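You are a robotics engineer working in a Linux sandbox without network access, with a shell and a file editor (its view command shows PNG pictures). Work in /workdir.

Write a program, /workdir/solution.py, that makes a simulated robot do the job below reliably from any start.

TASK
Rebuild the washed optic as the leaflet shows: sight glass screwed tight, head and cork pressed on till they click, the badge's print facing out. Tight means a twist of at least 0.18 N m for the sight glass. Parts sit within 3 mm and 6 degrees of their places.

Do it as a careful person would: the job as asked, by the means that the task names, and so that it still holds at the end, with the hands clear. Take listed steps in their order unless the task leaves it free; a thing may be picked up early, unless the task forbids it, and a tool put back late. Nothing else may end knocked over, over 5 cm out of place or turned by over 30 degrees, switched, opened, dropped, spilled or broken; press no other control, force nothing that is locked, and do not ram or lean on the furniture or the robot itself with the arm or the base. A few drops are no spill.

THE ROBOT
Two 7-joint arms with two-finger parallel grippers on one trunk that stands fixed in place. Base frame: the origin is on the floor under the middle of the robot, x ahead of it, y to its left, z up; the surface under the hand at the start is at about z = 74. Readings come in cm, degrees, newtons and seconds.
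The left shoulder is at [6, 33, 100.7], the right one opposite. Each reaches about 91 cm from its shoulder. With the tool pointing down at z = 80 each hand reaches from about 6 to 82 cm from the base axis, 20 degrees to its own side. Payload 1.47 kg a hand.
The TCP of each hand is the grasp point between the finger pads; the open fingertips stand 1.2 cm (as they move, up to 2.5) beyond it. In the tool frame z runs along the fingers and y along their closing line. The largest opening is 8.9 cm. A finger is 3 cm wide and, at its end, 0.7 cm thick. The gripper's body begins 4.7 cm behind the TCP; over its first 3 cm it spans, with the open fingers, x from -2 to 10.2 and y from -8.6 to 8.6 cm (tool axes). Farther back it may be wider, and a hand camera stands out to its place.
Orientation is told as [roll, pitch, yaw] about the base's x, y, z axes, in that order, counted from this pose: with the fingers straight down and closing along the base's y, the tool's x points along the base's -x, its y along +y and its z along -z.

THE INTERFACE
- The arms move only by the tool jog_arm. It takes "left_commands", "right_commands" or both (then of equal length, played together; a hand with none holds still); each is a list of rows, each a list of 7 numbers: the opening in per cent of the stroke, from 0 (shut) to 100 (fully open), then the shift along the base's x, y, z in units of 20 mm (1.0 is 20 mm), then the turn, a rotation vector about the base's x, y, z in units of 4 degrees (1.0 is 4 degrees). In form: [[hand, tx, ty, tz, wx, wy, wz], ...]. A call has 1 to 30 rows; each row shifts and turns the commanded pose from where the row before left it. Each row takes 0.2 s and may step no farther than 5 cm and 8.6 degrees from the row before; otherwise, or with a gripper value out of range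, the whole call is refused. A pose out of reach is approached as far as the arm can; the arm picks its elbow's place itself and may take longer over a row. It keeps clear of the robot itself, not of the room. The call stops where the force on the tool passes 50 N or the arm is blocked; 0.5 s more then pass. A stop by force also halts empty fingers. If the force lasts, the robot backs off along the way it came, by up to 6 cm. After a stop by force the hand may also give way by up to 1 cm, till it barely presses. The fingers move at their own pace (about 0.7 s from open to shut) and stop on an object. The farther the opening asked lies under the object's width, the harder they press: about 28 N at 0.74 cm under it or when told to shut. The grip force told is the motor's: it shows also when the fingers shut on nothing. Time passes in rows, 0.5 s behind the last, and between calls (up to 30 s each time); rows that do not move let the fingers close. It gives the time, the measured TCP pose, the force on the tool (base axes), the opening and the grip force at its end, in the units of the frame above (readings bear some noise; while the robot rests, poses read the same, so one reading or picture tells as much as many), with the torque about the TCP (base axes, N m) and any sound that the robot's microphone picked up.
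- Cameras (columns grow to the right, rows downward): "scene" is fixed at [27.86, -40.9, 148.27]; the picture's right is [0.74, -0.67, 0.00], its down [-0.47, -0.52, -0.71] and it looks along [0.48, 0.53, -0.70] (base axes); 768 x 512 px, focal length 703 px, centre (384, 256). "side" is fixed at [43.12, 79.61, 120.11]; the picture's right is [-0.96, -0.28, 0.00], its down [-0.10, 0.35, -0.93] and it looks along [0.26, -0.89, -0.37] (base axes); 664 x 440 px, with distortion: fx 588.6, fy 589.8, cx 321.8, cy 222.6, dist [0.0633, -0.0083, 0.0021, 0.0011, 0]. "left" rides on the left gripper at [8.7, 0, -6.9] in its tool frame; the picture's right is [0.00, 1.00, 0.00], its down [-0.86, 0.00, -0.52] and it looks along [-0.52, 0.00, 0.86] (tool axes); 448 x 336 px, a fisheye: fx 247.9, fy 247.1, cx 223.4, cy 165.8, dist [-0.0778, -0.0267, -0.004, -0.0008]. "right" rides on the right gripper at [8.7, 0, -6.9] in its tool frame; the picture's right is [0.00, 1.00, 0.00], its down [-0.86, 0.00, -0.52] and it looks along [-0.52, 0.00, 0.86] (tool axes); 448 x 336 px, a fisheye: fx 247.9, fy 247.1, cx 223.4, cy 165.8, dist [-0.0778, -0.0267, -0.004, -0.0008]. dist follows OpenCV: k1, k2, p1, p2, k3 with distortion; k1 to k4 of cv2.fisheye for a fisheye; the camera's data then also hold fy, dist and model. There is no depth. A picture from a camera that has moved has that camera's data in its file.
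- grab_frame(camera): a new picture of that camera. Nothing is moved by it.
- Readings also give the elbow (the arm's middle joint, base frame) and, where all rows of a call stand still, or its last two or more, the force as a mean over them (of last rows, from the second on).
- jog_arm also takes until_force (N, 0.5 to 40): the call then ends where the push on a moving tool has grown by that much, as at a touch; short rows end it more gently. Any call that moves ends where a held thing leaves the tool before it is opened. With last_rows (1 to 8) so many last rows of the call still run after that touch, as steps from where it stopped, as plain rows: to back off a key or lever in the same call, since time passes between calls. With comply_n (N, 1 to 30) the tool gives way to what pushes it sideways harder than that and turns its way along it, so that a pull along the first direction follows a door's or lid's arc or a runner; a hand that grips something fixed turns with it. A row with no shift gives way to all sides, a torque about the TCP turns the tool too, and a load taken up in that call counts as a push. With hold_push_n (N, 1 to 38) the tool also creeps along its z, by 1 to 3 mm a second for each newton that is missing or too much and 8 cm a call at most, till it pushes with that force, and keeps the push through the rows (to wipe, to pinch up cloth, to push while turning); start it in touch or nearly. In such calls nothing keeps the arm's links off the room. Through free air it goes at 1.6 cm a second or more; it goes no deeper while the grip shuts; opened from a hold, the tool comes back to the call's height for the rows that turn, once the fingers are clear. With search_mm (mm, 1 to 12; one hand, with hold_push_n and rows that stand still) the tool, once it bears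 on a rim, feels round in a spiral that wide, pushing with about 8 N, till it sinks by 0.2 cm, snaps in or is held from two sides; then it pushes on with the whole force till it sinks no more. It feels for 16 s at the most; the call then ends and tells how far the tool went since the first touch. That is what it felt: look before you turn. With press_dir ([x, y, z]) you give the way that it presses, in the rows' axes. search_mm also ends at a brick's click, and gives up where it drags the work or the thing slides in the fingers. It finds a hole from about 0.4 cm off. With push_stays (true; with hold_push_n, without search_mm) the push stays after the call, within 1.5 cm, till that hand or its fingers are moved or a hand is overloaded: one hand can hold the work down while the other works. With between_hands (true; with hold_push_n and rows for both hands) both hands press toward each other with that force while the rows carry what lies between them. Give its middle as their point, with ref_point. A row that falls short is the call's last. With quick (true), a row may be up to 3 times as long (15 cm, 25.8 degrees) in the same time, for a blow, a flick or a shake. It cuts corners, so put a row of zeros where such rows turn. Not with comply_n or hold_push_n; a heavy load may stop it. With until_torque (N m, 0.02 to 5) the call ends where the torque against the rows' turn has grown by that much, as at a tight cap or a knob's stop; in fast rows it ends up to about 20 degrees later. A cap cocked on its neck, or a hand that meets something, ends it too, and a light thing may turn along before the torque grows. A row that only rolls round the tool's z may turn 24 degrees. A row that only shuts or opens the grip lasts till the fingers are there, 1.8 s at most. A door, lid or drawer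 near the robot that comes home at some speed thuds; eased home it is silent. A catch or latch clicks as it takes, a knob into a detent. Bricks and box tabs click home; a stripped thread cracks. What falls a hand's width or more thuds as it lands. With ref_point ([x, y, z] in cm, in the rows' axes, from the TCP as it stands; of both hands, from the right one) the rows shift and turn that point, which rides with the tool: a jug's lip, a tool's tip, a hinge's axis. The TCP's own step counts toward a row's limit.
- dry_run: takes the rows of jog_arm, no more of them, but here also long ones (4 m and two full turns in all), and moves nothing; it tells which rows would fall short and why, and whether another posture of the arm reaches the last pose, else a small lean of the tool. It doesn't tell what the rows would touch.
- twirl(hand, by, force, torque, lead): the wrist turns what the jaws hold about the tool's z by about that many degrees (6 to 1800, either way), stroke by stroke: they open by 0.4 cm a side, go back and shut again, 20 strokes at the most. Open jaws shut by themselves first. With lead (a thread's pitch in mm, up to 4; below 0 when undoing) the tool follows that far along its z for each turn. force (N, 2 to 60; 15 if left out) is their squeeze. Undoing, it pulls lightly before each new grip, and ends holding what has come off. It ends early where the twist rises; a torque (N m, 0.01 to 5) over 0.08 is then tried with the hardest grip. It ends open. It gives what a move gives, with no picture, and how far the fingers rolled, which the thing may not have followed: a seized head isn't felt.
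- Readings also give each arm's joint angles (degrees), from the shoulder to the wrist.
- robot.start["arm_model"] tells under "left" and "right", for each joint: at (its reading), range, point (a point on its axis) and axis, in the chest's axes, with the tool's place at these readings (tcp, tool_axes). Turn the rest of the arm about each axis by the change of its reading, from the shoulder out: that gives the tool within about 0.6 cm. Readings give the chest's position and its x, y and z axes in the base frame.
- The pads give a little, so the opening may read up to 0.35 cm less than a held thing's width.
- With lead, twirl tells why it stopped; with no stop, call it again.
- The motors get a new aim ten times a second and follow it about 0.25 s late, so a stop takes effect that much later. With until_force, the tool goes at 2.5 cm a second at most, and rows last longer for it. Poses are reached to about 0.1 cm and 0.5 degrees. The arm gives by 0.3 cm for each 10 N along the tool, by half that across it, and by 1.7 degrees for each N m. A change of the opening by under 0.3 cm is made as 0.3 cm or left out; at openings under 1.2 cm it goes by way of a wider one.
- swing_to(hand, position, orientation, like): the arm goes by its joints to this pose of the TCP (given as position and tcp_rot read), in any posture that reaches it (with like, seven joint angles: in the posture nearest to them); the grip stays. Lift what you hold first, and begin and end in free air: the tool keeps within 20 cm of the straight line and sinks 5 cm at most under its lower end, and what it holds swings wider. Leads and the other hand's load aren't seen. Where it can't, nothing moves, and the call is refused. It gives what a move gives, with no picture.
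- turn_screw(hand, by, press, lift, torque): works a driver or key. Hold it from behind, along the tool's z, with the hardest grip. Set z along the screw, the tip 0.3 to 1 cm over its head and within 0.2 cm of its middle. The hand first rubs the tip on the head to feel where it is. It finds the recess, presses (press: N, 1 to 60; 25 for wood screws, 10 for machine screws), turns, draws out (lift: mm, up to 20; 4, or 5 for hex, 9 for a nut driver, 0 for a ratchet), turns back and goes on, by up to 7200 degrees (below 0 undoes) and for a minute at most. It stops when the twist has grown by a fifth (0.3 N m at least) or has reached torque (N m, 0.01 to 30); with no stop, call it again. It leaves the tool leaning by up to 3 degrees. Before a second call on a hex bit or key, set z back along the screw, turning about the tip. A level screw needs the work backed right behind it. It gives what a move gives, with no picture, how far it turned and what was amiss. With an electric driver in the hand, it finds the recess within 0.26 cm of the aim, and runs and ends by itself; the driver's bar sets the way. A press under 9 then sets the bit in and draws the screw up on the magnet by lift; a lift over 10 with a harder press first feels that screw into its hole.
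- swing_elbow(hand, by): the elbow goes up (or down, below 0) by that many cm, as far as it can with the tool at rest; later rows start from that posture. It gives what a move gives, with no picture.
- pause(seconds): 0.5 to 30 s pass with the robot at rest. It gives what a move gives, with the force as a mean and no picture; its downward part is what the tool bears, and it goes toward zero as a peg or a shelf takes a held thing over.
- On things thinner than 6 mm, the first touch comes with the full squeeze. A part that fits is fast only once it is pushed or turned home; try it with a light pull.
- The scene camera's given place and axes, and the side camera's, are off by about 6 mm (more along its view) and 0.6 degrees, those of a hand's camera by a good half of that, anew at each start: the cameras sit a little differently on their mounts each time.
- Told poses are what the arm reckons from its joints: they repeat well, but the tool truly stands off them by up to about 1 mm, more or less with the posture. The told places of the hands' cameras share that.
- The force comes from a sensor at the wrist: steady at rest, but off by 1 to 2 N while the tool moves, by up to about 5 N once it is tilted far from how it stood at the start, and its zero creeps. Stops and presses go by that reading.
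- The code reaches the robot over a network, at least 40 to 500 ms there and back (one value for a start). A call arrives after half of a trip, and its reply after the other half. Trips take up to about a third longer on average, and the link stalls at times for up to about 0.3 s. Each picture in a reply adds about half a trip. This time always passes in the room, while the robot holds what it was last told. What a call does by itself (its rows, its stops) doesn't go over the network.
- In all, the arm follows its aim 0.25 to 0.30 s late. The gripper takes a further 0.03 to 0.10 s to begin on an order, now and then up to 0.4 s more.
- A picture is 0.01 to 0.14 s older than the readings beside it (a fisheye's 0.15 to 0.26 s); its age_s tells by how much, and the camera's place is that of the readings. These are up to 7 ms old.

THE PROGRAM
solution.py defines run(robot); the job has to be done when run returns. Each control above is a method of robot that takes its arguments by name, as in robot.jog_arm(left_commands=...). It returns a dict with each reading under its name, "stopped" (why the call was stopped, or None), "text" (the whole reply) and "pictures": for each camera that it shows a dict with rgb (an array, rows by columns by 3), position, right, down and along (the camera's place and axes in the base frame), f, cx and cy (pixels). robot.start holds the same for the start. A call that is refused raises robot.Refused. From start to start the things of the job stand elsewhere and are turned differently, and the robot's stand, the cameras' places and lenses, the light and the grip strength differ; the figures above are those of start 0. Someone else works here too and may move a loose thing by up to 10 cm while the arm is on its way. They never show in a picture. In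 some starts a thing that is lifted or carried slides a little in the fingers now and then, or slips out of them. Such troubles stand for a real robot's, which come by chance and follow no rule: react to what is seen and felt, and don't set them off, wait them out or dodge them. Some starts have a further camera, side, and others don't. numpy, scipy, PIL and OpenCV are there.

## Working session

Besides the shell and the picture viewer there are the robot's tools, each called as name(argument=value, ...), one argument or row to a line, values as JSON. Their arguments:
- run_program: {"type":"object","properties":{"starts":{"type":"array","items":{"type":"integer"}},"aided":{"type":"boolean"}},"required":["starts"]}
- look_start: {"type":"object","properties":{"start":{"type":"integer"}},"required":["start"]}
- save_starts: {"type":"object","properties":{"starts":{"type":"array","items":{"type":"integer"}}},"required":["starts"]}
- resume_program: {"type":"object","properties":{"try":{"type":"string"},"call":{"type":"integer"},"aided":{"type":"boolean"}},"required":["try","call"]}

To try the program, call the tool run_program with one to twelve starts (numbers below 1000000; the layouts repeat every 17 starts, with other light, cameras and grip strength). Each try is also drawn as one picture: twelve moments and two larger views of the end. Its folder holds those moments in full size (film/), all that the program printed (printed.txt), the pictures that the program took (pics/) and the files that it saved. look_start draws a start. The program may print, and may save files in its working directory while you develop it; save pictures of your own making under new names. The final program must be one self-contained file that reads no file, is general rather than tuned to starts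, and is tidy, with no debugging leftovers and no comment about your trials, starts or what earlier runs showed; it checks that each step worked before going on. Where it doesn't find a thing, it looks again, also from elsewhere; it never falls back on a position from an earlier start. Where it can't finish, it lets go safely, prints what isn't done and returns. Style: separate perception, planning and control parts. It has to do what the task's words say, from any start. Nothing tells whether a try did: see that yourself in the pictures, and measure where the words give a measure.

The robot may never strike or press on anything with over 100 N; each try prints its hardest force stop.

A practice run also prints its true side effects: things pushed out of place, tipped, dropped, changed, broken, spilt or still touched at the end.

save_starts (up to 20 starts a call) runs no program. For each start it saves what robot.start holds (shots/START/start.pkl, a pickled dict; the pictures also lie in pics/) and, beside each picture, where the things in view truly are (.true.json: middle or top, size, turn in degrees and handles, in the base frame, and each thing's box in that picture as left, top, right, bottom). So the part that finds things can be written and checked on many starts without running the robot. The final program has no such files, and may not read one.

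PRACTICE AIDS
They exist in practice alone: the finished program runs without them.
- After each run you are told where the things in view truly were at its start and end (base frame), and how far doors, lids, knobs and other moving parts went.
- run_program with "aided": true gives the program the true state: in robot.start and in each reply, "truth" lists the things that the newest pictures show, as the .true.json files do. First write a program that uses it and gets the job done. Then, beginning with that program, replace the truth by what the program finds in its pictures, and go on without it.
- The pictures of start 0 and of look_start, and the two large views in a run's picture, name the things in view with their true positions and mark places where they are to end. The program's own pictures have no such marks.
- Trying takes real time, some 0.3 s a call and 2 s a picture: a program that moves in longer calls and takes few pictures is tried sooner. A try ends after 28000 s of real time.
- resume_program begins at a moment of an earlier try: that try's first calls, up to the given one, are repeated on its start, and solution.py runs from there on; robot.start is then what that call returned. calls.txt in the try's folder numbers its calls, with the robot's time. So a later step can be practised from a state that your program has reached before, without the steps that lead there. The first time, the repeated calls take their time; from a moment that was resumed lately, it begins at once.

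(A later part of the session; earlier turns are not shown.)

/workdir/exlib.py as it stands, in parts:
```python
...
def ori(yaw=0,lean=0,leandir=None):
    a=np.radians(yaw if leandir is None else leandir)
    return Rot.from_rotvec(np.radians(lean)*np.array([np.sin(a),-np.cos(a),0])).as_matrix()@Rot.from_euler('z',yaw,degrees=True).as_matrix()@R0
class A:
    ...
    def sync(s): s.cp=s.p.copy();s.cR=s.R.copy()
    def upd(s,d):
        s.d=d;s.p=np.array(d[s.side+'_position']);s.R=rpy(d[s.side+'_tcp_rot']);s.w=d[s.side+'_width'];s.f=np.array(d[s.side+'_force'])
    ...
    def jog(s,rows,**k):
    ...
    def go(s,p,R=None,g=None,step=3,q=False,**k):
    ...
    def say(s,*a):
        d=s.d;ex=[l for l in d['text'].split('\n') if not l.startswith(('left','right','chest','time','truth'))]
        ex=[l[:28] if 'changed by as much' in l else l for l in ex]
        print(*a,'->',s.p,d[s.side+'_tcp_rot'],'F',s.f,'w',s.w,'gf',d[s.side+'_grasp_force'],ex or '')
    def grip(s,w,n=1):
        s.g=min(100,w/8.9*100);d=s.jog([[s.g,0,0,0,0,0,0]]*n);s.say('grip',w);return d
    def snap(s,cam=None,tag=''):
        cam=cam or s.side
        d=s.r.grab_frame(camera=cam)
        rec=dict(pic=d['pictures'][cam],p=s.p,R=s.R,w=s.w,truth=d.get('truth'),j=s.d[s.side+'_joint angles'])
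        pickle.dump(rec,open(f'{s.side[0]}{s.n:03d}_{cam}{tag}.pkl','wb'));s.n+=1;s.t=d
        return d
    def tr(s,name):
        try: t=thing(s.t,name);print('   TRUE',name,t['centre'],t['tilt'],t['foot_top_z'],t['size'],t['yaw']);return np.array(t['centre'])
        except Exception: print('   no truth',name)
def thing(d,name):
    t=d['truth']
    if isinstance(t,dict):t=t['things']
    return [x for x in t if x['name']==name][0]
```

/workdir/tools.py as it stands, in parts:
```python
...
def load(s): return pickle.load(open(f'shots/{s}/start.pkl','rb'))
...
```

```bash
cd /workdir && cat ex.py && python -c "
import pickle
s=pickle.load(open('shots/0/start.pkl','rb'))
print(s.keys())
import pprint
pprint.pprint(s['arm_model'],width=200,compact=True)
print(s['text'][:1500])
print({k:(v if k!='rgb' else v.shape) for k,v in s['pictures']['left'].items()})
"; cat shots/0/pics/*scene.true.json | head -c 3000
```

```text
def run(robot):
    L=A(robot,'left');T=lambda n:np.array(thing(robot.start,n)['centre'])
    sp=T('coil spring')[:2];C=sp+[-2.2,-12];post=sp+[0,5.8]
    P=T('sealing ring');t=thing(robot.start,'sealing ring')['tilt'];o=P[:2]-post;a=np.degrees(np.arctan2(o[1],o[0]));yaw=(a+35)%180-35
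    for tt in np.arange(t,-1,-3):
        R=ori(yaw,tt,a+180);wr=P-R[:,2]*27.1
        if np.linalg.norm(wr[:2]-[6,33])<71.3:break
    print('tilt',t,tt,'dir',a)
    n=-R[:,2];g=P+n*(2.46-.12)
    L.go([*P[:2],92],ori(0),g=4.6,q=1);L.go(g+n*8,R,q=1);L.go(g+n*2,q=1);L.snap()
    L.go(g,step=1,q=1)
    L.grip(2.7);L.snap()
    L.go(g+n*.3,g=2.1)
    L.go(g+n*4,q=1);L.snap();L.tr('sealing ring')
    L.go([*P[:2],90],ori(0),q=1);L.go([*C,88],q=1);L.go([*C,86.2],q=1);L.snap();L.tr('sealing ring')
    L.go([*C,84.6],step=.15,until_force=2.5,q=1)
    L.go(L.cp,g=4.2,q=1);L.go([*C,90],q=1);L.snap();L.tr('sealing ring')
    B=T('measure badge')[:2];S=C+[-4.62,0]
    L.go([*B,90],g=5,q=1);L.go([*B,79.0],q=1);L.grip(2.8)
    L.go([*B,82],step=.5,q=1);L.go([*B,90],q=1);L.go([*S,90],q=1);L.go([*S,86.5],q=1);L.snap();L.tr('measure badge')
    L.go([*S,83],step=.2,until_force=3);L.snap();L.tr('measure badge')
    L.go(L.cp,g=4.6,q=1);L.go([*S,90],q=1);L.snap();L.tr('measure badge')
dict_keys(['stopped', 'text', 'time_s', 'left_position', 'left_tcp_rot', 'left_force', 'left_wrist_torque', 'left_width', 'left_grasp_force', 'left_joint angles', 'left_elbow', 'right_position', 'right_tcp_rot', 'right_force', 'right_wrist_torque', 'right_width', 'right_grasp_force', 'right_joint angles', 'right_elbow', 'chest position', 'chest axes', 'pictures', 'arm_model'])
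{'left': {'at': [79.75, -49.41, -44.23, 126.54, -32.06, 92.84, -134.32],
          'axis': [[0.0, 0.0, -1.0], [0.984, 0.178, 0.0], [0.1351, -0.7472, -0.6507], [0.6243, 0.5742, -0.5297], [-0.6986, 0.7138, -0.0498], [0.7146, 0.6995, 0.0005], [-0.0005, -0.0002, 1.0]],
          'point': [[6.0, 33.0, 0.0], [6.0, 33.0, 0.0], [2.04, 54.89, 19.07], [6.08, 53.14, 21.92], [32.72, 31.8, 30.19], [32.72, 31.8, 30.19], [38.04, 26.37, 20.49]],
          'range': [[-175.0, 175.0], [-116.0, 118.0], [-175.0, 175.0], [-3.0, 181.0], [-175.0, 175.0], [-95.0, 178.0], [-175.0, 175.0]],
          'slides': [False, False, False, False, False, False, False],
          'tcp': [38.04, 26.37, 5.51],
          'tool_axes': [[-1.0, -0.0012, -0.0005], [-0.0012, 1.0, 0.0002], [0.0005, 0.0002, -1.0]]},
 'right': {'at': [54.89, -19.1, -16.5, 109.78, -5.3, 88.55, -140.65],
           'axis': [[0.0, 0.0, 1.0], [-0.8181, 0.5751, 0.0], [-0.1882, -0.2677, 0.945], [-0.63, 0.771, 0.0929], [0.7727, 0.6343, -0.0246], [-0.6345, 0.7729, 0.0005], [0.0001, 0.0008, -1.0]],
           'point': [[6.0, -33.0, 0.0], [6.0, -33.0, 0.0], [0.49, -40.84, 27.69], [4.44, -37.81, 29.33], [31.51, -16.52, 36.2], [31.51, -16.52, 36.2], [37.39, -11.69, 26.51]],
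           'range': [[-175.0, 175.0], [-116.0, 118.0], [-175.0, 175.0], [-3.0, 181.0], [-175.0, 175.0], [-95.0, 178.0], [-175.0, 175.0]],
           'slides': [False, False, False, False, False, False, False],
           'tcp': [37.39, -11.68, 11.53],
           'tool_axes': [[-1.0, -0.0006, -0.0001], [-0.0006, 1.0, 0.0008], [0.0001, 0.0008, -1.0]]}}
time_s: 0.0
left_position: [38.01, 26.39, 106.2]
left_tcp_rot: [0.0, 0.0, 0.1]
left_force: [0.0, 0.0, 0.0]
left_wrist_torque: [0.0, 0.0, 0.0]
left_width: 8.89
left_grasp_force: 0.2
left_joint angles: [79.7, -49.4, -44.2, 126.5, -32.1, 92.8, -134.3]
left_elbow: [6.09, 53.1, 122.59]
right_position: [37.39, -11.67, 112.22]
right_tcp_rot: [0.0, 0.0, 0.1]
right_force: [0.0, 0.0, 0.0]
right_wrist_torque: [0.0, 0.0, 0.0]
right_width: 8.89
right_grasp_force: 0.0
right_joint angles: [54.9, -19.1, -16.5, 109.8, -5.3, 88.6, -140.7]
right_elbow: [4.5, -37.8, 129.99]
chest position: [-0.01, -0.01, 100.71]
chest axes: [[1.0, 0.0004, 0.0], [-0.0004, 1.0, 0.0], [0.0, 0.0, 1.0]]
{'position': array([ 29.46,  26.51, 113.1 ]), 'right': array([-1.3e-03,  1.0e+00,  6.0e-04]), 'down': array([8.555e-01, 8.000e-04, 5.179e-01]), 'along': array([ 0.5179,  0.0012, -0.8555]), 'f': 247.9, 'cx': 223.4, 'cy': 165.8, 'fy': 247.1, 'dist': array([-0.0778, -0.0267, -0.004 , -0.0008]), 'model': 'fisheye', 'age_s': 0.203, 'rgb': (336, 448, 3)}
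{"time_s": 0.0, "things": [{"name": "sealing ring", "centre": [63.5, 26.2, 77.2], "size": [3.6, 3.6, 0.5], "yaw": 91.0, "tilt": 0, "foot_top_z": [77.0, 77.5], "box": [248, 243, 273, 262]}, {"name": "valve spindle", "centre": [69.5, 20.0, 78.3], "size": [1.6, 1.6, 7.6], "yaw": 90.0, "tilt": 0, "foot_top_z": [74.5, 82.1], "box": [313, 230, 324, 263]}, {"name": "coil spring", "centre": [63.7, 20.0, 77.7], "size": [1.2, 1.2, 3.0], "yaw": 90.0, "tilt": 0, "foot_top_z": [76.2, 79.2], "box": [282, 262, 291, 282]}, {"name": "measure badge", "centre": [69.5, 25.6, 76.2], "size": [3.6, 0.3, 3.4], "yaw": -90.0, "tilt": 0, "foot_top_z": [74.5, 77.9], "box": [288, 227, 305, 248]}, {"name": "sight glass", "centre": [65.2, -12.3, 76.1], "size": [4.1, 4.1, 4.2], "yaw": -94.0, "tilt": 0, "foot_top_z": [74.0, 78.2], "box": [439, 397, 473, 442]}, {"name": "optic head", "centre": [73.6, 8.0, 76.2], "size": [4.4, 4.4, 4.4], "yaw": -17.0, "tilt": 0, "foot_top_z": [74.0, 78.4], "box": [379, 279, 410, 314]}, {"name": "cork sleeve", "centre": [80.1, 3.7, 75.2], "size": [2.2, 2.1, 2.4], "yaw": 122.0, "tilt": 0, "foot_top_z": [74.0, 76.4], "box": [440, 281, 456, 303]}, {"name": "thumb nut", "centre": [62.0, 55.0, 91.2], "size": [2.6, 2.6, 1.4], "yaw": -90.0, "tilt": 0, "foot_top_z": [90.5, 91.9]}, {"name": "tasting glass", "centre": [58.0, -20.5, 77.5], "size": [5.0, 5.0, 7.0], "yaw": 90.0, "tilt": 0, "foot_top_z": [74.0, 81.0], "box": [443, 463, 492, 512]}, {"name": "top cover", "centre": [62.0, 60.0, 90.5], "size": [12.6, 5.8, 3.2], "yaw": -90.0, "tilt": 0, "foot_top_z": [88.9, 92.1]}]}
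```

View /workdir/start0/pics/000_scene.png

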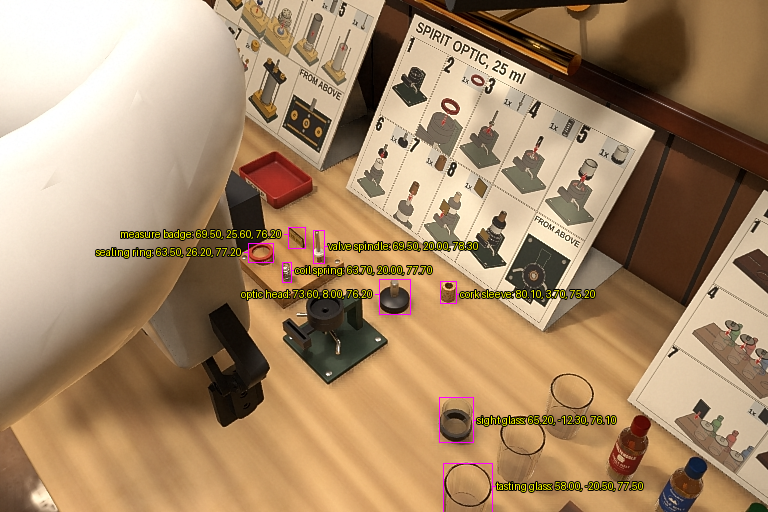

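```bash
cd /workdir && python -c "
import json,glob,numpy as np
from tools import *
for s in range(17):
    T={}
    for f in glob.glob(f'shots/{s}/pics/*.true.json'):
        for t in json.load(open(f))['things']:
            T.setdefault(t['name'],set()).add(tuple(t['centre'][:2]))
    st=load(s)
    g=lambda n: sorted(T.get(n,[('?',)]))
    print(s,'spr',g('coil spring')[0],'gl',g('sight glass')[0],'hd',g('optic head')[0],'ck',g('cork sleeve')[0],'tg',g('tasting glass'),'L',st['left_position'],'R',st['right_position'],list(st['pictures']))
print(set(T))
"; ls shots/0/pics; cat runs/008_start5/printed.txt | head -60 | cut -c1-220
```

```text
0 spr (63.7, 20.0) gl (65.2, -12.3) hd (73.6, 8.0) ck (80.1, 3.7) tg [(58.0, -20.5)] L [38.01, 26.39, 106.2] R [37.39, -11.67, 112.22] ['scene', 'right', 'left', 'side']
1 spr (63.7, 15.0) gl (53.0, 0.8) hd (73.2, 5.0) ck (58.4, -5.8) tg [(58.0, -25.5), (66.8, -25.5), (75.6, -25.5)] L [40.46, 22.48, 104.24] R [45.18, -10.03, 101.75] ['scene', 'right', 'left', 'side']
2 spr (58.7, 15.0) gl (47.0, -1.8) hd (59.3, -10.9) ck (58.6, -5.2) tg [(53.0, -25.5), (61.8, -25.5), (70.6, -25.5)] L [34.98, 17.61, 110.71] R [42.95, -17.26, 106.17] ['scene', 'right', 'left', 'side']
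3 spr (68.7, 15.0) gl (60.4, -4.8) hd (78.2, -1.0) ck (66.5, -13.8) tg [('?',)] L [41.69, 20.1, 107.86] R [37.17, -12.15, 111.86] ['scene', 'right', 'left', 'side']
4 spr (63.7, 5.0) gl (54.3, -14.2) hd (66.7, 17.8) ck (78.8, 1.0) tg [(58.0, -35.5)] L [35.6, 16.42, 110.23] R [35.99, -15.3, 110.03] ['scene', 'right', 'left', 'side']
5 spr (58.7, 15.0) gl (45.6, 3.5) hd (47.4, -7.4) ck (55.9, -10.8) tg [(53.0, -25.5), (61.8, -25.5), (70.6, -25.5)] L [41.09, 21.4, 105.55] R [44.26, -13.54, 103.01] ['scene', 'right', 'left', 'side']
6 spr (63.7, 20.0) gl (50.4, 11.3) hd (76.8, 28.2) ck (75.5, -0.5) tg [(58.0, -20.5), (66.8, -20.5)] L [45.4, 30.92, 102.47] R [48.8, -7.69, 108.14] ['scene', 'right', 'left', 'side']
7 spr (63.7, 15.0) gl (77.2, -1.9) hd (66.6, -9.4) ck (67.1, -19.3) tg [(58.0, -25.5), (66.8, -25.5), (75.6, -25.5)] L [39.74, 23.67, 110.18] R [43.15, -16.75, 105.31] ['scene', 'right', 'left', 'side']
8 spr (58.7, 0.0) gl (67.8, -5.4) hd (68.1, -15.6) ck (51.0, -3.4) tg [(53.0, -40.5), (61.8, -40.5)] L [35.93, 15.48, 108.87] R [40.64, -22.14, 106.85] ['scene', 'right', 'left', 'side']
9 spr (63.7, 10.0) gl (69.6, -15.4) hd (72.6, -22.2) ck (53.1, -18.2) tg [(58.0, -30.5), (66.8, -30.5), (75.6, -30.5)] L [42.94, 17.29, 103.79] R [41.77, -19.75, 103.61] ['scene', 'right', 'left', 'side']
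10 spr (68.7, 15.0) gl (54.5, 17.5) hd (69.7, -11.7) ck (79.1, -10.8) tg [(63.0, -25.5), (71.8, -25.5)] L [49.37, 34.67, 102.01] R [43.71, -15.26, 105.09] ['scene', 'right', 'left', 'side']
11 spr (58.7, 15.0) gl (73.6, 0.9) hd (74.3, 19.9) ck (53.2, -10.8) tg [(53.0, -25.5), (61.8, -25.5)] L [40.49, 22.46, 106.38] R [38.03, -9.27, 110.42] ['scene', 'right', 'left', 'side']
12 spr (63.7, 10.0) gl (54.9, -12.5) hd (77.3, 10.9) ck (71.2, 2.1) tg [(58.0, -30.5), (66.8, -30.5)] L [34.44, 18.64, 111.44] R [41.86, -19.78, 107.26] ['scene', 'right', 'left', 'side']
13 spr (63.7, 15.0) gl (76.4, 7.4) hd (75.1, -1.7) ck (70.0, -16.9) tg [(58.0, -25.5)] L [40.21, 22.89, 108.2] R [37.89, -9.93, 111.76] ['scene', 'right', 'left', 'side']
14 spr (63.7, 5.0) gl (45.6, 6.0) hd (70.4, -3.0) ck (46.6, -2.1) tg [('?',)] L [34.01, 19.48, 110.94] R [35.47, -16.48, 111.09] ['scene', 'right', 'left', 'side']
15 spr (68.7, 15.0) gl (51.6, -13.3) hd (75.6, -17.3) ck (77.7, -1.5) tg [(63.0, -25.5)] L [33.23, 62.32, 111.95] R [35.78, -15.8, 109.84] ['scene', 'right', 'left', 'side']
16 spr (58.7, 5.0) gl (60.8, -16.5) hd (65.3, -25.7) ck (44.9, -21.0) tg [(53.0, -35.5), (61.8, -35.5), (70.6, -35.5)] L [38.26, 8.6, 109.69] R [42.16, -19.13, 105.09] ['scene', 'right', 'left', 'side']
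{'optic head', 'cork sleeve', 'thumb nut', 'sealing ring', 'tasting glass', 'coil spring', 'valve spindle', 'measure badge', 'sight glass'}
000_left.json
000_left.png
000_left.true.json
000_right.json
000_right.png
000_right.true.json
000_scene.json
000_scene.png
000_scene.true.json
000_side.json
000_side.png
000_side.true.json
twirl -> [56.55  3.06 86.78] [-0.6, -0.7, 59.3] F [-0.1  0.1  0.1] w 5.35 gf 0.0 ['fingers rolled: 313.0', 'strokes: 4', 'stopped: the twist at the wrist rose to the torque asked for']
   TRUE sight glass [56.5, 3.0, 84.1] 0 [82.0, 86.2] [4.1, 4.1, 4.2] 46.0
grip 3.4 -> [47.3  -7.44 76.78] [0.1, 0.1, 0.1] F [0.4 0.4 0.5] w 4.37 gf 25.7 
   TRUE optic head [56.5, 3.0, 89.4] 0 [87.2, 91.6] [4.4, 4.4, 4.4] -39.0
go [56.5  3.  86. ] -> [56.43  3.   88.86] [0.1, 0.1, 0.1] F [-0.1  0.2 -0.6] w 4.37 gf 25.9 ['stopped in row 10 (left hand']
   TRUE optic head [56.5, 3.0, 88.3] 0 [86.1, 90.5] [4.4, 4.4, 4.4] -39.0
go [56.5  3.  86. ] -> [56.69  3.   87.34] [0.0, -0.6, -0.1] F [-4.2  5.6 19.1] w 4.33 gf 24.9 ['heard: snap']
   TRUE optic head [56.5, 3.0, 87.7] 0 [85.5, 89.9] [4.4, 4.4, 4.4] -37.0
grip 6 -> [56.68  3.01 87.31] [0.0, -0.5, -0.1] F [-0.5  0.4 -0.1] w 6.05 gf 0.0 
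   TRUE optic head [56.5, 3.0, 87.7] 0 [85.5, 89.9] [4.4, 4.4, 4.4] -37.0
grip 1.0 -> [ 55.86 -10.81  77.44] [-0.2, 0.1, -0.1] F [0.  0.5 0. ] w 2.04 gf 25.3 
   TRUE cork sleeve [56.5, 3.0, 92.3] 0 [91.1, 93.5] [2.2, 2.1, 2.4] 59.0
go [56.5  3.  89. ] -> [56.48  2.97 93.1 ] [-0.2, 0.1, -0.1] F [-0.2  0.3  0. ] w 2.04 gf 24.8 ['stopped in row 9 (left hand)']
   TRUE cork sleeve [56.5, 3.0, 90.8] 0 [89.6, 92.0] [2.2, 2.1, 2.4] 59.0
go [56.5  3.  89. ] -> [56.49  3.   90.55] [-0.1, -0.3, -0.1] F [-9.3  7.3 23.5] w 2.04 gf 25.8 ['heard: snap']
   TRUE cork sleeve [56.5, 3.0, 88.4] 0 [87.2, 89.6] [2.2, 2.1, 2.4] 60.0
grip 4 -> [56.48  3.   90.54] [-0.1, -0.3, -0.1] F [-0.1  0.  -0.2] w 3.97 gf 0.0 
   TRUE cork sleeve [56.5, 3.0, 88.4] 0 [87.2, 89.6] [2.2, 2.1, 2.4] 60.0
```

```bash
cd /workdir && cat > ex.py <<'EOF'
def run(robot):
    def J(d,s): return np.round(d[s+'_joint angles']).astype(int).tolist()
    for s,k in (('right',-1),('left',1)):
        print(s,'start',J(robot.start,s))
        try:
            d=robot.swing_to(hand=s,position=[40,33*k,106],orientation=[0,0,20*k],like=[0,5,0,100,0,95,-160])
            print(' ->',J(d,s),d[s+'_position'],d['stopped'],d['time_s'],d[s+'_elbow'])
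        except robot.Refused as e: print('refused',e);d=robot.start
    L=A(robot,'left');L.upd(d);L.sync()
    for p,y in (([50,10,95],0),([61.5,-7,96],0),([61.5,-7,90],-20),([61.5,-7,90],90),([74.5,15,90],0),([55,0,90],0),([40,33,106],20)):
        L.go(p,ori(y),q=1,step=4);print(p,y,J(L.d,'left'),L.p,L.d['time_s'],L.d['left_elbow'])
    d=robot.dry_run(left_commands=[[100,10,-15,-10,0,0,0],[100,10,0,0,0,0,0]]);print(d)
EOF
cat exlib.py ex.py > solution.py
```

```text
(no output)
```

run_program(
  starts=[0,15],
)

```text
start 0: the program ran to its end; ended at 22 s after 10 calls; force stops 0; side effects: none; picture: runs/010_start0/film.png
truly, at the start (base frame, cm): sealing ring middle [63.5, 26.2, 77.2], turned 91.0 degrees; valve spindle middle [69.5, 20.0, 78.3], turned 90.0 degrees; coil spring middle [63.7, 20.0, 77.7], turned 90.0 degrees; measure badge middle [69.5, 25.6, 76.2], turned -90.0 degrees; sight glass middle [65.2, -12.3, 76.1], turned -94.0 degrees; optic head middle [73.6, 8.0, 76.2], turned -17.0 degrees; cork sleeve middle [80.1, 3.7, 75.2], turned 122.0 degrees; thumb nut middle [62.0, 55.0, 91.2], turned -90.0 degrees; tasting glass middle [58.0, -20.5, 77.5], turned 90.0 degrees; top cover middle [62.0, 60.0, 90.5], turned -90.0 degrees
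truly, at the end (base frame, cm): sealing ring middle [63.5, 26.2, 77.2], turned 91.0 degrees; valve spindle middle [69.5, 20.0, 78.3], turned 90.0 degrees; coil spring middle [63.7, 20.0, 77.7], turned 90.0 degrees; measure badge middle [69.5, 25.6, 76.2], turned -90.0 degrees; sight glass middle [65.2, -12.3, 76.1], turned -94.0 degrees; optic head middle [73.6, 8.0, 76.2], turned -17.0 degrees; cork sleeve middle [80.1, 3.7, 75.2], turned 122.0 degrees; thumb nut middle [62.0, 55.0, 91.2], turned -90.0 degrees; tasting glass middle [58.0, -20.5, 77.5], turned 90.0 degrees; top cover middle [62.0, 60.0, 90.5], turned -90.0 degrees; flight board middle [61.0, -45.0, 75.1], turned -90.0 degrees; steel barrel middle [62.0, 60.0, 83.7], turned -90.0 degrees; thumb nut middle [62.0, 65.0, 91.2], turned -90.0 degrees; tasting glass middle [66.8, -20.5, 77.5], turned 90.0 degrees; piston middle [62.0, 60.0, 87.6], turned -90.0 degrees; valve cage middle [62.0, 60.0, 78.7], turned -90.0 degrees
right start [55, -19, -16, 110, -5, 89, -141]
 -> [26, -30, -20, 127, -10, 80, -150] [40.01, -33.0, 105.96] None 1.5 [-2.31, -39.09, 128.61]
left start [80, -49, -44, 126, -32, 93, -134]
 -> [26, -29, -20, 127, -10, 81, -150] [40.02, 33.0, 105.94] None 3.4 [-2.19, 39.1, 128.7]
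[50, 10, 95] 0 [39, 6, -12, 112, 2, 62, -153] [49.98  9.95 94.98] 5.7 [13.1, 28.6, 129.3]
[61.5, -7, 96] 0 [38, 52, -6, 40, 5, 88, -146] [61.55 -6.96 96.12] 7.6 [27.12, 17.21, 114.5]
[61.5, -7, 90] -20 [38, 50, -5, 54, 4, 76, -166] [61.47 -7.03 90.15] 8.8 [26.48, 17.41, 115.61]
[61.5, -7, 90] 90 [47, 51, -23, 54, 18, 77, -62] [61.52 -7.05 90.09] 12.7 [25.11, 15.39, 115.18]
[74.5, 15, 90] 0 [16, 64, -6, 29, 6, 87, -167] [74.52 15.   90.12] 16.1 [33.69, 25.52, 108.7]
[55, 0, 90] 0 [40, 26, -7, 93, 4, 61, -148] [54.98  0.09 90.1 ] 18.2 [20.0, 22.09, 124.61]
[40, 33, 106] 20 [28, -30, -21, 127, -10, 81, -149] [ 40.05  32.92 106.11] 21.7 [-2.2, 39.38, 128.62]
{'stopped': None, 'text': 'left hand would fall short: row 2 (row 2: the arm is stretched; short by 8.9 cm and 0.0 degrees; no clear posture reaches the last pose from here)', 'left hand would fall short': 'row 2 (row 2: the arm is stretched; short by 8.9 cm and 0.0 degrees; no clear posture reaches the last pose from here)', 'pictures': {}}

start 15: the program ran to its end; ended at 27 s after 10 calls; force stops 0; side effects: none; picture: runs/010_start15/film.png
truly, at the start (base frame, cm): sealing ring middle [69.8, 20.5, 77.1], turned 70.0 degrees; valve spindle middle [74.5, 15.0, 78.3], turned 90.0 degrees; coil spring middle [68.7, 15.0, 77.7], turned 90.0 degrees; measure badge middle [74.5, 20.6, 76.2], turned -90.0 degrees; sight glass middle [51.6, -13.3, 76.1], turned -165.0 degrees; optic head middle [75.6, -17.3, 76.2], turned -149.0 degrees; cork sleeve middle [77.7, -1.5, 75.2], turned 118.0 degrees; thumb nut middle [67.0, 60.0, 91.2], turned -90.0 degrees; top cover middle [67.0, 55.0, 90.5], turned -90.0 degrees; thumb nut middle [67.0, 50.0, 91.2], turned -90.0 degrees; tasting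 glass middle [63.0, -25.5, 77.5], turned 90.0 degrees; steel barrel middle [67.0, 55.0, 83.7], turned -90.0 degrees
truly, at the end (base frame, cm): sealing ring middle [69.8, 20.5, 77.1], turned 70.0 degrees; valve spindle middle [74.5, 15.0, 78.3], turned 90.0 degrees; coil spring middle [68.7, 15.0, 77.7], turned 90.0 degrees; measure badge middle [74.5, 20.6, 76.2], turned -90.0 degrees; sight glass middle [51.6, -13.3, 76.1], turned -165.0 degrees; optic head middle [75.6, -17.3, 76.2], turned -149.0 degrees; cork sleeve middle [77.7, -1.5, 75.2], turned 118.0 degrees; thumb nut middle [67.0, 50.0, 91.2], turned -90.0 degrees; tasting glass middle [63.0, -25.5, 77.5], turned 90.0 degrees; top cover middle [67.0, 55.0, 90.5], turned -90.0 degrees; thumb nut middle [67.0, 60.0, 91.2], turned -90.0 degrees; steel barrel middle [67.0, 55.0, 83.7], turned -90.0 degrees; piston middle [67.0, 55.0, 87.6], turned -90.0 degrees; flight board middle [66.0, -50.0, 75.1], turned -90.0 degrees; tasting glass middle [71.8, -25.5, 77.5], turned 90.0 degrees; valve cage middle [67.0, 55.0, 78.7], turned -90.0 degrees
right start [64, -29, -25, 120, -12, 87, -138]
 -> [26, -29, -20, 127, -10, 81, -150] [39.95, -33.02, 106.0] None 1.7 [-2.2, -39.18, 128.61]
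left start [-36, -14, -9, 107, -2, 88, 135]
 -> [28, -30, -21, 127, -10, 81, -149] [40.0, 32.99, 106.03] None 8.2 [-2.21, 39.5, 128.59]
[50, 10, 95] 0 [40, 6, -13, 112, 1, 62, -154] [50.09  9.95 95.01] 10.2 [13.21, 28.5, 129.2]
[61.5, -7, 96] 0 [39, 51, -7, 42, 5, 86, -146] [61.51 -6.93 95.98] 12.1 [26.81, 17.19, 115.01]
[61.5, -7, 90] -20 [38, 49, -3, 56, 2, 75, -166] [61.48 -6.94 89.96] 13.6 [26.5, 17.7, 115.89]
[61.5, -7, 90] 90 [47, 51, -23, 55, 18, 77, -62] [61.5  -6.96 89.98] 17.5 [25.11, 15.3, 115.2]
[74.5, 15, 90] 0 [16, 64, -7, 29, 6, 87, -167] [74.59 15.08 90.13] 20.7 [33.59, 25.49, 108.79]
[55, 0, 90] 0 [40, 26, -8, 93, 4, 61, -148] [54.95  0.07 90.  ] 22.8 [20.0, 22.1, 124.6]
[40, 33, 106] 20 [28, -30, -21, 127, -10, 81, -150] [ 40.07  33.04 105.95] 26.3 [-2.09, 39.41, 128.59]
{'stopped': None, 'text': 'left hand would fall short: row 2 (row 2: the arm is stretched; short by 8.9 cm and 0.0 degrees; no clear posture reaches the last pose from here)', 'left hand would fall short': 'row 2 (row 2: the arm is stretched; short by 8.9 cm and 0.0 degrees; no clear posture reaches the last pose from here)', 'pictures': {}}
```

```bash
cd /workdir && cat >> exlib.py <<'EOF'
def home(robot):
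    for s,k in (('right',-1),('left',1)):
        d=robot.swing_to(hand=s,position=[36,33*k,108],orientation=[0,0,20*k],like=[20,-20,-15,120,-10,85,-150])
    L=A(robot,'left');L.upd(d);L.sync();return L
EOF
cat > ex.py <<'EOF'
def run(robot):
    L=home(robot);T=lambda n:np.array(thing(robot.start,n)['centre'])
    sp=T('coil spring')[:2];C=sp+[-2.2,-12]
    B=T('measure badge')[:2];S=C+[-4.62,0]
    L.go([*B,90],ori(0),g=5,q=1);L.go([*B,79.0],q=1);L.grip(2.8)
    L.go([*B,82],step=.5,q=1);L.go([*B,90],q=1);L.go([*S,90],q=1);L.go([*S,86.5],q=1);L.snap();L.tr('measure badge')
    for o in ([0,0],[.15,0],[0,.15],[-.2,-.2],[.3,.1],[0,-.3]):
        L.go([*(S+o),86.5],q=1)
        L.go([*(S+o),84.5],step=.2,until_force=2,q=1)
        t=L.d['time_s']
        if L.d['stopped']:
            L.jog([[L.g,0,0,0,0,0,0]]*2,hold_push_n=6,search_mm=4);L.say('search',round(L.d['time_s']-t,1))
        else: L.say('free')
        L.snap();L.tr('measure badge')
        L.sync();L.go(L.p+[0,0,3],step=.6,q=1)
EOF
cat exlib.py ex.py > solution.py
```

```text
(no output)
```

run_program(
  starts=[1],
  aided=true,
)

```text
start 1: the program ran to its end; ended at 101 s after 40 calls; force stops 0; side effects: measure badge is still touched; picture: runs/011_start1/film.png
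truly, at the start (base frame, cm): sealing ring middle [64.2, 19.6, 77.1], turned 115.0 degrees; valve spindle middle [69.5, 15.0, 78.3], turned 90.0 degrees; coil spring middle [63.7, 15.0, 77.7], turned 90.0 degrees; measure badge middle [69.5, 20.6, 76.2], turned -90.0 degrees; sight glass middle [53.0, 0.8, 76.1], turned 68.0 degrees; optic head middle [73.2, 5.0, 76.2], turned 42.0 degrees; cork sleeve middle [58.4, -5.8, 75.2], turned 101.0 degrees; tasting glass middle [58.0, -25.5, 77.5], turned 90.0 degrees; tasting glass middle [66.8, -25.5, 77.5], turned 90.0 degrees; thumb nut middle [62.0, 50.0, 91.2], turned -90.0 degrees; top cover middle [62.0, 55.0, 90.5], turned -90.0 degrees; tasting glass middle [75.6, -25.5, 77.5], turned 90.0 degrees; steel barrel middle [62.0, 55.0, 83.7], turned -90.0 degrees; piston middle [62.0, 55.0, 87.6], turned -90.0 degrees
truly, at the end (base frame, cm): sealing ring middle [64.2, 19.6, 77.1], turned 115.0 degrees; valve spindle middle [69.5, 15.0, 78.3], turned 90.0 degrees; coil spring middle [63.7, 15.0, 77.7], turned 90.0 degrees; measure badge middle [56.5, 2.4, 85.3], turned -91.0 degrees; sight glass middle [53.0, 0.8, 76.1], turned 68.0 degrees; optic head middle [73.2, 5.0, 76.2], turned 42.0 degrees; cork sleeve middle [58.4, -5.8, 75.2], turned 101.0 degrees; tasting glass middle [58.0, -25.5, 77.5], turned 90.0 degrees; tasting glass middle [66.8, -25.5, 77.5], turned 90.0 degrees; leaflet middle [91.3, 3.1, 87.3], turned -89.0 degrees; tasting glass middle [75.6, -25.5, 77.5], turned 90.0 degrees; scrap tray middle [76.5, 36.0, 75.3], turned -90.0 degrees; red miniature middle [75.5, -34.0, 79.3], turned -90.0 degrees; flight board middle [61.0, -50.0, 75.1], turned -90.0 degrees
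w the measured one']
   TRUE measure badge [56.8, 3.0, 81.7] 2 [80.0, 83.4] [3.6, 0.3, 3.4] -90.0
go [57.03  3.   84.5 ] -> [57.13  3.   85.87] [0.0, -0.9, 0.0] F [ 0.4 -0.1  0.3] w 3.61 gf 27.7 ['stopped in row 5 (left hand)']
search 6.0 -> [57.58  3.16 84.85] [-0.1, -1.3, -0.1] F [0.  0.  0.3] w 3.61 gf 27.2 ['the left tool went since the first touch: [0.41, 0.17, -1.01]', 'stopped in row 2 (left hand): it sank and bears again, or is held from two sides; the commanded pose is now the measured one']
   TRUE measure badge [57.7, 3.1, 81.9] 2 [80.2, 83.6] [3.6, 0.3, 3.4] -90.0
go [56.88  3.15 84.5 ] -> [56.93  3.16 85.86] [-0.1, -1.3, -0.1] F [0.4 0.1 0.5] w 3.61 gf 26.8 ['stopped in row 5 (left hand)']
search 5.1 -> [56.74  3.11 84.66] [-0.3, -1.6, -0.1] F [ 0.3 -0.6  0.6] w 3.61 gf 27.5 ['the left tool went since the first touch: [-0.23, -0.04, -1.19]', 'stopped in row 2 (left hand): it sank and bears again, or is held from two sides; the commanded pose is now the measured one']
   TRUE measure badge [56.8, 3.1, 81.7] 3 [80.0, 83.4] [3.6, 0.3, 3.4] -90.0
go [56.68  2.8  84.5 ] -> [56.74  2.74 85.85] [-0.3, -1.6, -0.1] F [-0.1  0.3  0.2] w 3.61 gf 27.7 ['stopped in row 6 (left hand)']
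search 8.9 -> [56.73  3.17 84.7 ] [-1.1, -0.2, 0.2] F [-0.2 -0.4  1.2] w 3.61 gf 27.2 ['the left tool went since the first touch: [0.02, 0.42, -1.14]', 'stopped in row 2 (left hand): it sank and bears again, or is held from two sides; the commanded pose is now the measured one']
   TRUE measure badge [56.8, 3.1, 81.8] 4 [80.0, 83.5] [3.6, 0.3, 3.4] -90.0
go [57.18  3.1  84.5 ] -> [57.24  3.11 85.89] [-1.1, -0.3, 0.2] F [0.2 0.  0.5] w 3.61 gf 28.3 ['stopped in row 5 (left hand)']
search 6.5 -> [57.72  3.45 84.84] [-0.9, 0.1, 0.2] F [-0.2  0.3  1. ] w 3.61 gf 27.5 ['the left tool went since the first touch: [0.46, 0.36, -1.05]', 'stopped in row 2 (left hand): it sank and bears again, or is held from two sides; the commanded pose is now the measured one']
   TRUE measure badge [57.7, 3.4, 81.9] 2 [80.2, 83.7] [3.6, 0.3, 3.4] -90.0
go [56.88  2.7  84.5 ] -> [56.9   2.65 85.86] [-0.9, 0.1, 0.2] F [0.2 0.1 0.3] w 3.61 gf 27.2 ['stopped in row 6 (left hand)']
search 17.4 -> [56.88  2.68 85.64] [-1.5, -0.9, -0.9] F [3.4 3.3 6.7] w 3.61 gf 27.8 ['the left tool went since the first touch: [-0.07, 0.05, -0.23]']
   TRUE measure badge [56.9, 2.6, 82.8] 3 [81.1, 84.6] [3.6, 0.3, 3.4] -90.0
go [56.88  2.68 88.64] -> [56.48  2.51 88.15] [-1.2, 0.0, -1.0] F [ 0.1  0.1 -0.3] w 3.61 gf 27.3
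```

```bash
cd /workdir && head -4 runs/011_start1/printed.txt | cut -c1-300; cat > ex.py <<'EOF'
def run(robot):
    L=home(robot)
    def e(t):
        r=Rot.from_matrix(L.R@L.cR.T).as_rotvec(degrees=True)
        print(t,np.round((L.p-L.cp)*100).astype(int),np.round(r*10).astype(int),end=' | ')
    L.go([55,0,95],ori(0),g=3,q=1);e('go')
    for i in range(3):L.jog([[L.g,0,0,0,0,0,0]]*2);e('wait')
    for ax in range(3):
        print();print('axis',ax)
        for s in [1,1,1,1,-1,-1,-1,-1]:
            d=np.zeros(3);d[ax]=.04*s;L.go(L.cp+d,q=1);e(s)
    print();print('down')
    for i in range(5):L.go(L.cp-[0,0,.5],q=1,step=.25);e('d')
    print();print('updown')
    for i in range(4):
        L.go(L.cp+[0,0,.3],q=1);e('u');L.go(L.cp-[0,0,.3],q=1,step=.15,until_force=2);e('d')
    print();print('pitch')
    for s in [1,1,1,1,-1,-1,-1,-1]:
        L.go(L.cp,Rot.from_euler('y',.3*s,degrees=True).as_matrix()@L.cR,q=1);e(s)
EOF
cat exlib.py ex.py > solution.py
```

```text
grip 2.8 -> [69.51 20.55 79.17] [0.1, -0.1, -0.2] F [-0.5  0.1  1.8] w 3.61 gf 27.1 
   TRUE measure badge [56.8, 2.9, 83.6] 0 [81.9, 85.3] [3.6, 0.3, 3.4] -90.0
go [56.88  3.   84.5 ] -> [56.82  2.88 85.86] [0.2, -0.1, -0.2] F [0.2 0.  0.1] w 3.61 gf 27.6 ['stopped in row 6 (left hand)']
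search 6.2 -> [56.77  3.03 84.66] [0.0, -0.9, 0.0] F [0.7 0.3 0.6] w 3.61 gf 27.5 ['the left tool went since the first touch: [-0.14, 0.14, -1.18]', 'stopped in row 2 (left hand): it sank and bears again, or is held from two sides; the commanded pose is now the measured one']
```

run_program(
  starts=[1],
)

```text
start 1: the program ran to its end; ended at 58 s after 51 calls; force stops 0; side effects: none; picture: runs/012_start1/film.png
truly, at the start (base frame, cm): sealing ring middle [64.2, 19.6, 77.1], turned 115.0 degrees; valve spindle middle [69.5, 15.0, 78.3], turned 90.0 degrees; coil spring middle [63.7, 15.0, 77.7], turned 90.0 degrees; measure badge middle [69.5, 20.6, 76.2], turned -90.0 degrees; sight glass middle [53.0, 0.8, 76.1], turned 68.0 degrees; optic head middle [73.2, 5.0, 76.2], turned 42.0 degrees; cork sleeve middle [58.4, -5.8, 75.2], turned 101.0 degrees; tasting glass middle [58.0, -25.5, 77.5], turned 90.0 degrees; tasting glass middle [66.8, -25.5, 77.5], turned 90.0 degrees; thumb nut middle [62.0, 50.0, 91.2], turned -90.0 degrees; top cover middle [62.0, 55.0, 90.5], turned -90.0 degrees; tasting glass middle [75.6, -25.5, 77.5], turned 90.0 degrees; steel barrel middle [62.0, 55.0, 83.7], turned -90.0 degrees; piston middle [62.0, 55.0, 87.6], turned -90.0 degrees
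truly, at the end (base frame, cm): sealing ring middle [64.2, 19.6, 77.1], turned 115.0 degrees; valve spindle middle [69.5, 15.0, 78.3], turned 90.0 degrees; coil spring middle [63.7, 15.0, 77.7], turned 90.0 degrees; measure badge middle [69.5, 20.6, 76.2], turned -90.0 degrees; sight glass middle [53.0, 0.8, 76.1], turned 68.0 degrees; optic head middle [73.2, 5.0, 76.2], turned 42.0 degrees; cork sleeve middle [58.4, -5.8, 75.2], turned 101.0 degrees; tasting glass middle [58.0, -25.5, 77.5], turned 90.0 degrees; tasting glass middle [66.8, -25.5, 77.5], turned 90.0 degrees; tasting glass middle [75.6, -25.5, 77.5], turned 90.0 degrees; leaflet middle [91.3, 3.1, 87.3], turned -89.0 degrees; red miniature middle [75.5, -34.0, 79.3], turned -90.0 degrees; flight board middle [61.0, -50.0, 75.1], turned -90.0 degrees
go [ 1 -8 -4] [ 4  2 -1] | wait [ 0 -7 -4] [ 4  2 -1] | wait [ 1 -7 -4] [ 4  2 -1] | wait [ 1 -7 -4] [ 4  2 -1] | 
axis 0
1 [ 7 -7 -6] [ 4  2 -1] | 1 [ 3 -8 -4] [ 4  2 -1] | 1 [ 3  0 -3] [ 4  2 -1] | 1 [ 7 -3 -5] [ 4  2 -1] | -1 [11 -4 -2] [ 4  2 -1] | -1 [ 5 -1 -2] [ 4  2 -1] | -1 [  4 -11  -3] [ 4  2 -1] | -1 [-1 -4 -2] [ 4  2 -1] | 
axis 1
1 [ 3  0 -4] [ 4  2 -1] | 1 [ 4 -3 -2] [ 4  2 -1] | 1 [ 4 -7 -2] [ 4  2 -1] | 1 [ 7 -1 -3] [ 4  2 -1] | -1 [ 4 -8 -2] [ 4  2 -1] | -1 [ 4 -4 -3] [ 4  2 -1] | -1 [ 4  0 -2] [ 4  2 -1] | -1 [ 0 -7 -1] [ 4  2 -1] | 
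axis 2
1 [ 1 -6 -5] [ 4  2 -1] | 1 [ 0 -5  0] [ 4  2 -1] | 1 [ 1 -5 -5] [ 4  2 -1] | 1 [ 1 -5 -9] [ 4  2 -1] | -1 [ 0 -5 -5] [ 4  2 -1] | -1 [ 1 -5 -1] [ 4  2 -1] | -1 [ 1 -5  3] [ 4  2 -1] | -1 [-2 -6 -3] [ 4  2 -1] | 
down
d [ 1 -8 -8] [ 4  2 -1] | d [ 0 -4 -3] [ 4  2 -1] | d [ 3 -7 -6] [ 4  2 -1] | d [ 0 -7 -4] [ 4  2 -1] | d [ 4 -5  3] [ 4  2 -1] | 
updown
u [ 1 -6  1] [ 4  2 -1] | d [ 1 -6 -2] [ 4  2 -1] | u [-1 -4  2] [ 4  2 -1] | d [ 0 -5 -3] [ 4  2 -1] | u [-1 -4  1] [ 4  2 -1] | d [ 1 -7 -3] [ 4  2 -1] | u [ 0 -5 -3] [ 4  2 -1] | d [-1 -7 -6] [ 4  2 -1] | 
pitch
1 [-1 -7 -4] [ 4 -1 -1] | 1 [-1 -7 -4] [ 4 -4 -1] | 1 [ 1 -5 -2] [ 1 -1 -1] | 1 [ 3 -6 -4] [ 2  1 -1] | -1 [-1 -6 -5] [ 1 -1 -1] | -1 [ 1 -6 -4] [ 1  2 -1] | -1 [-2 -8 -5] [ 4 -1 -1] | -1 [-1 -7 -4] [ 4  2 -1] |
```

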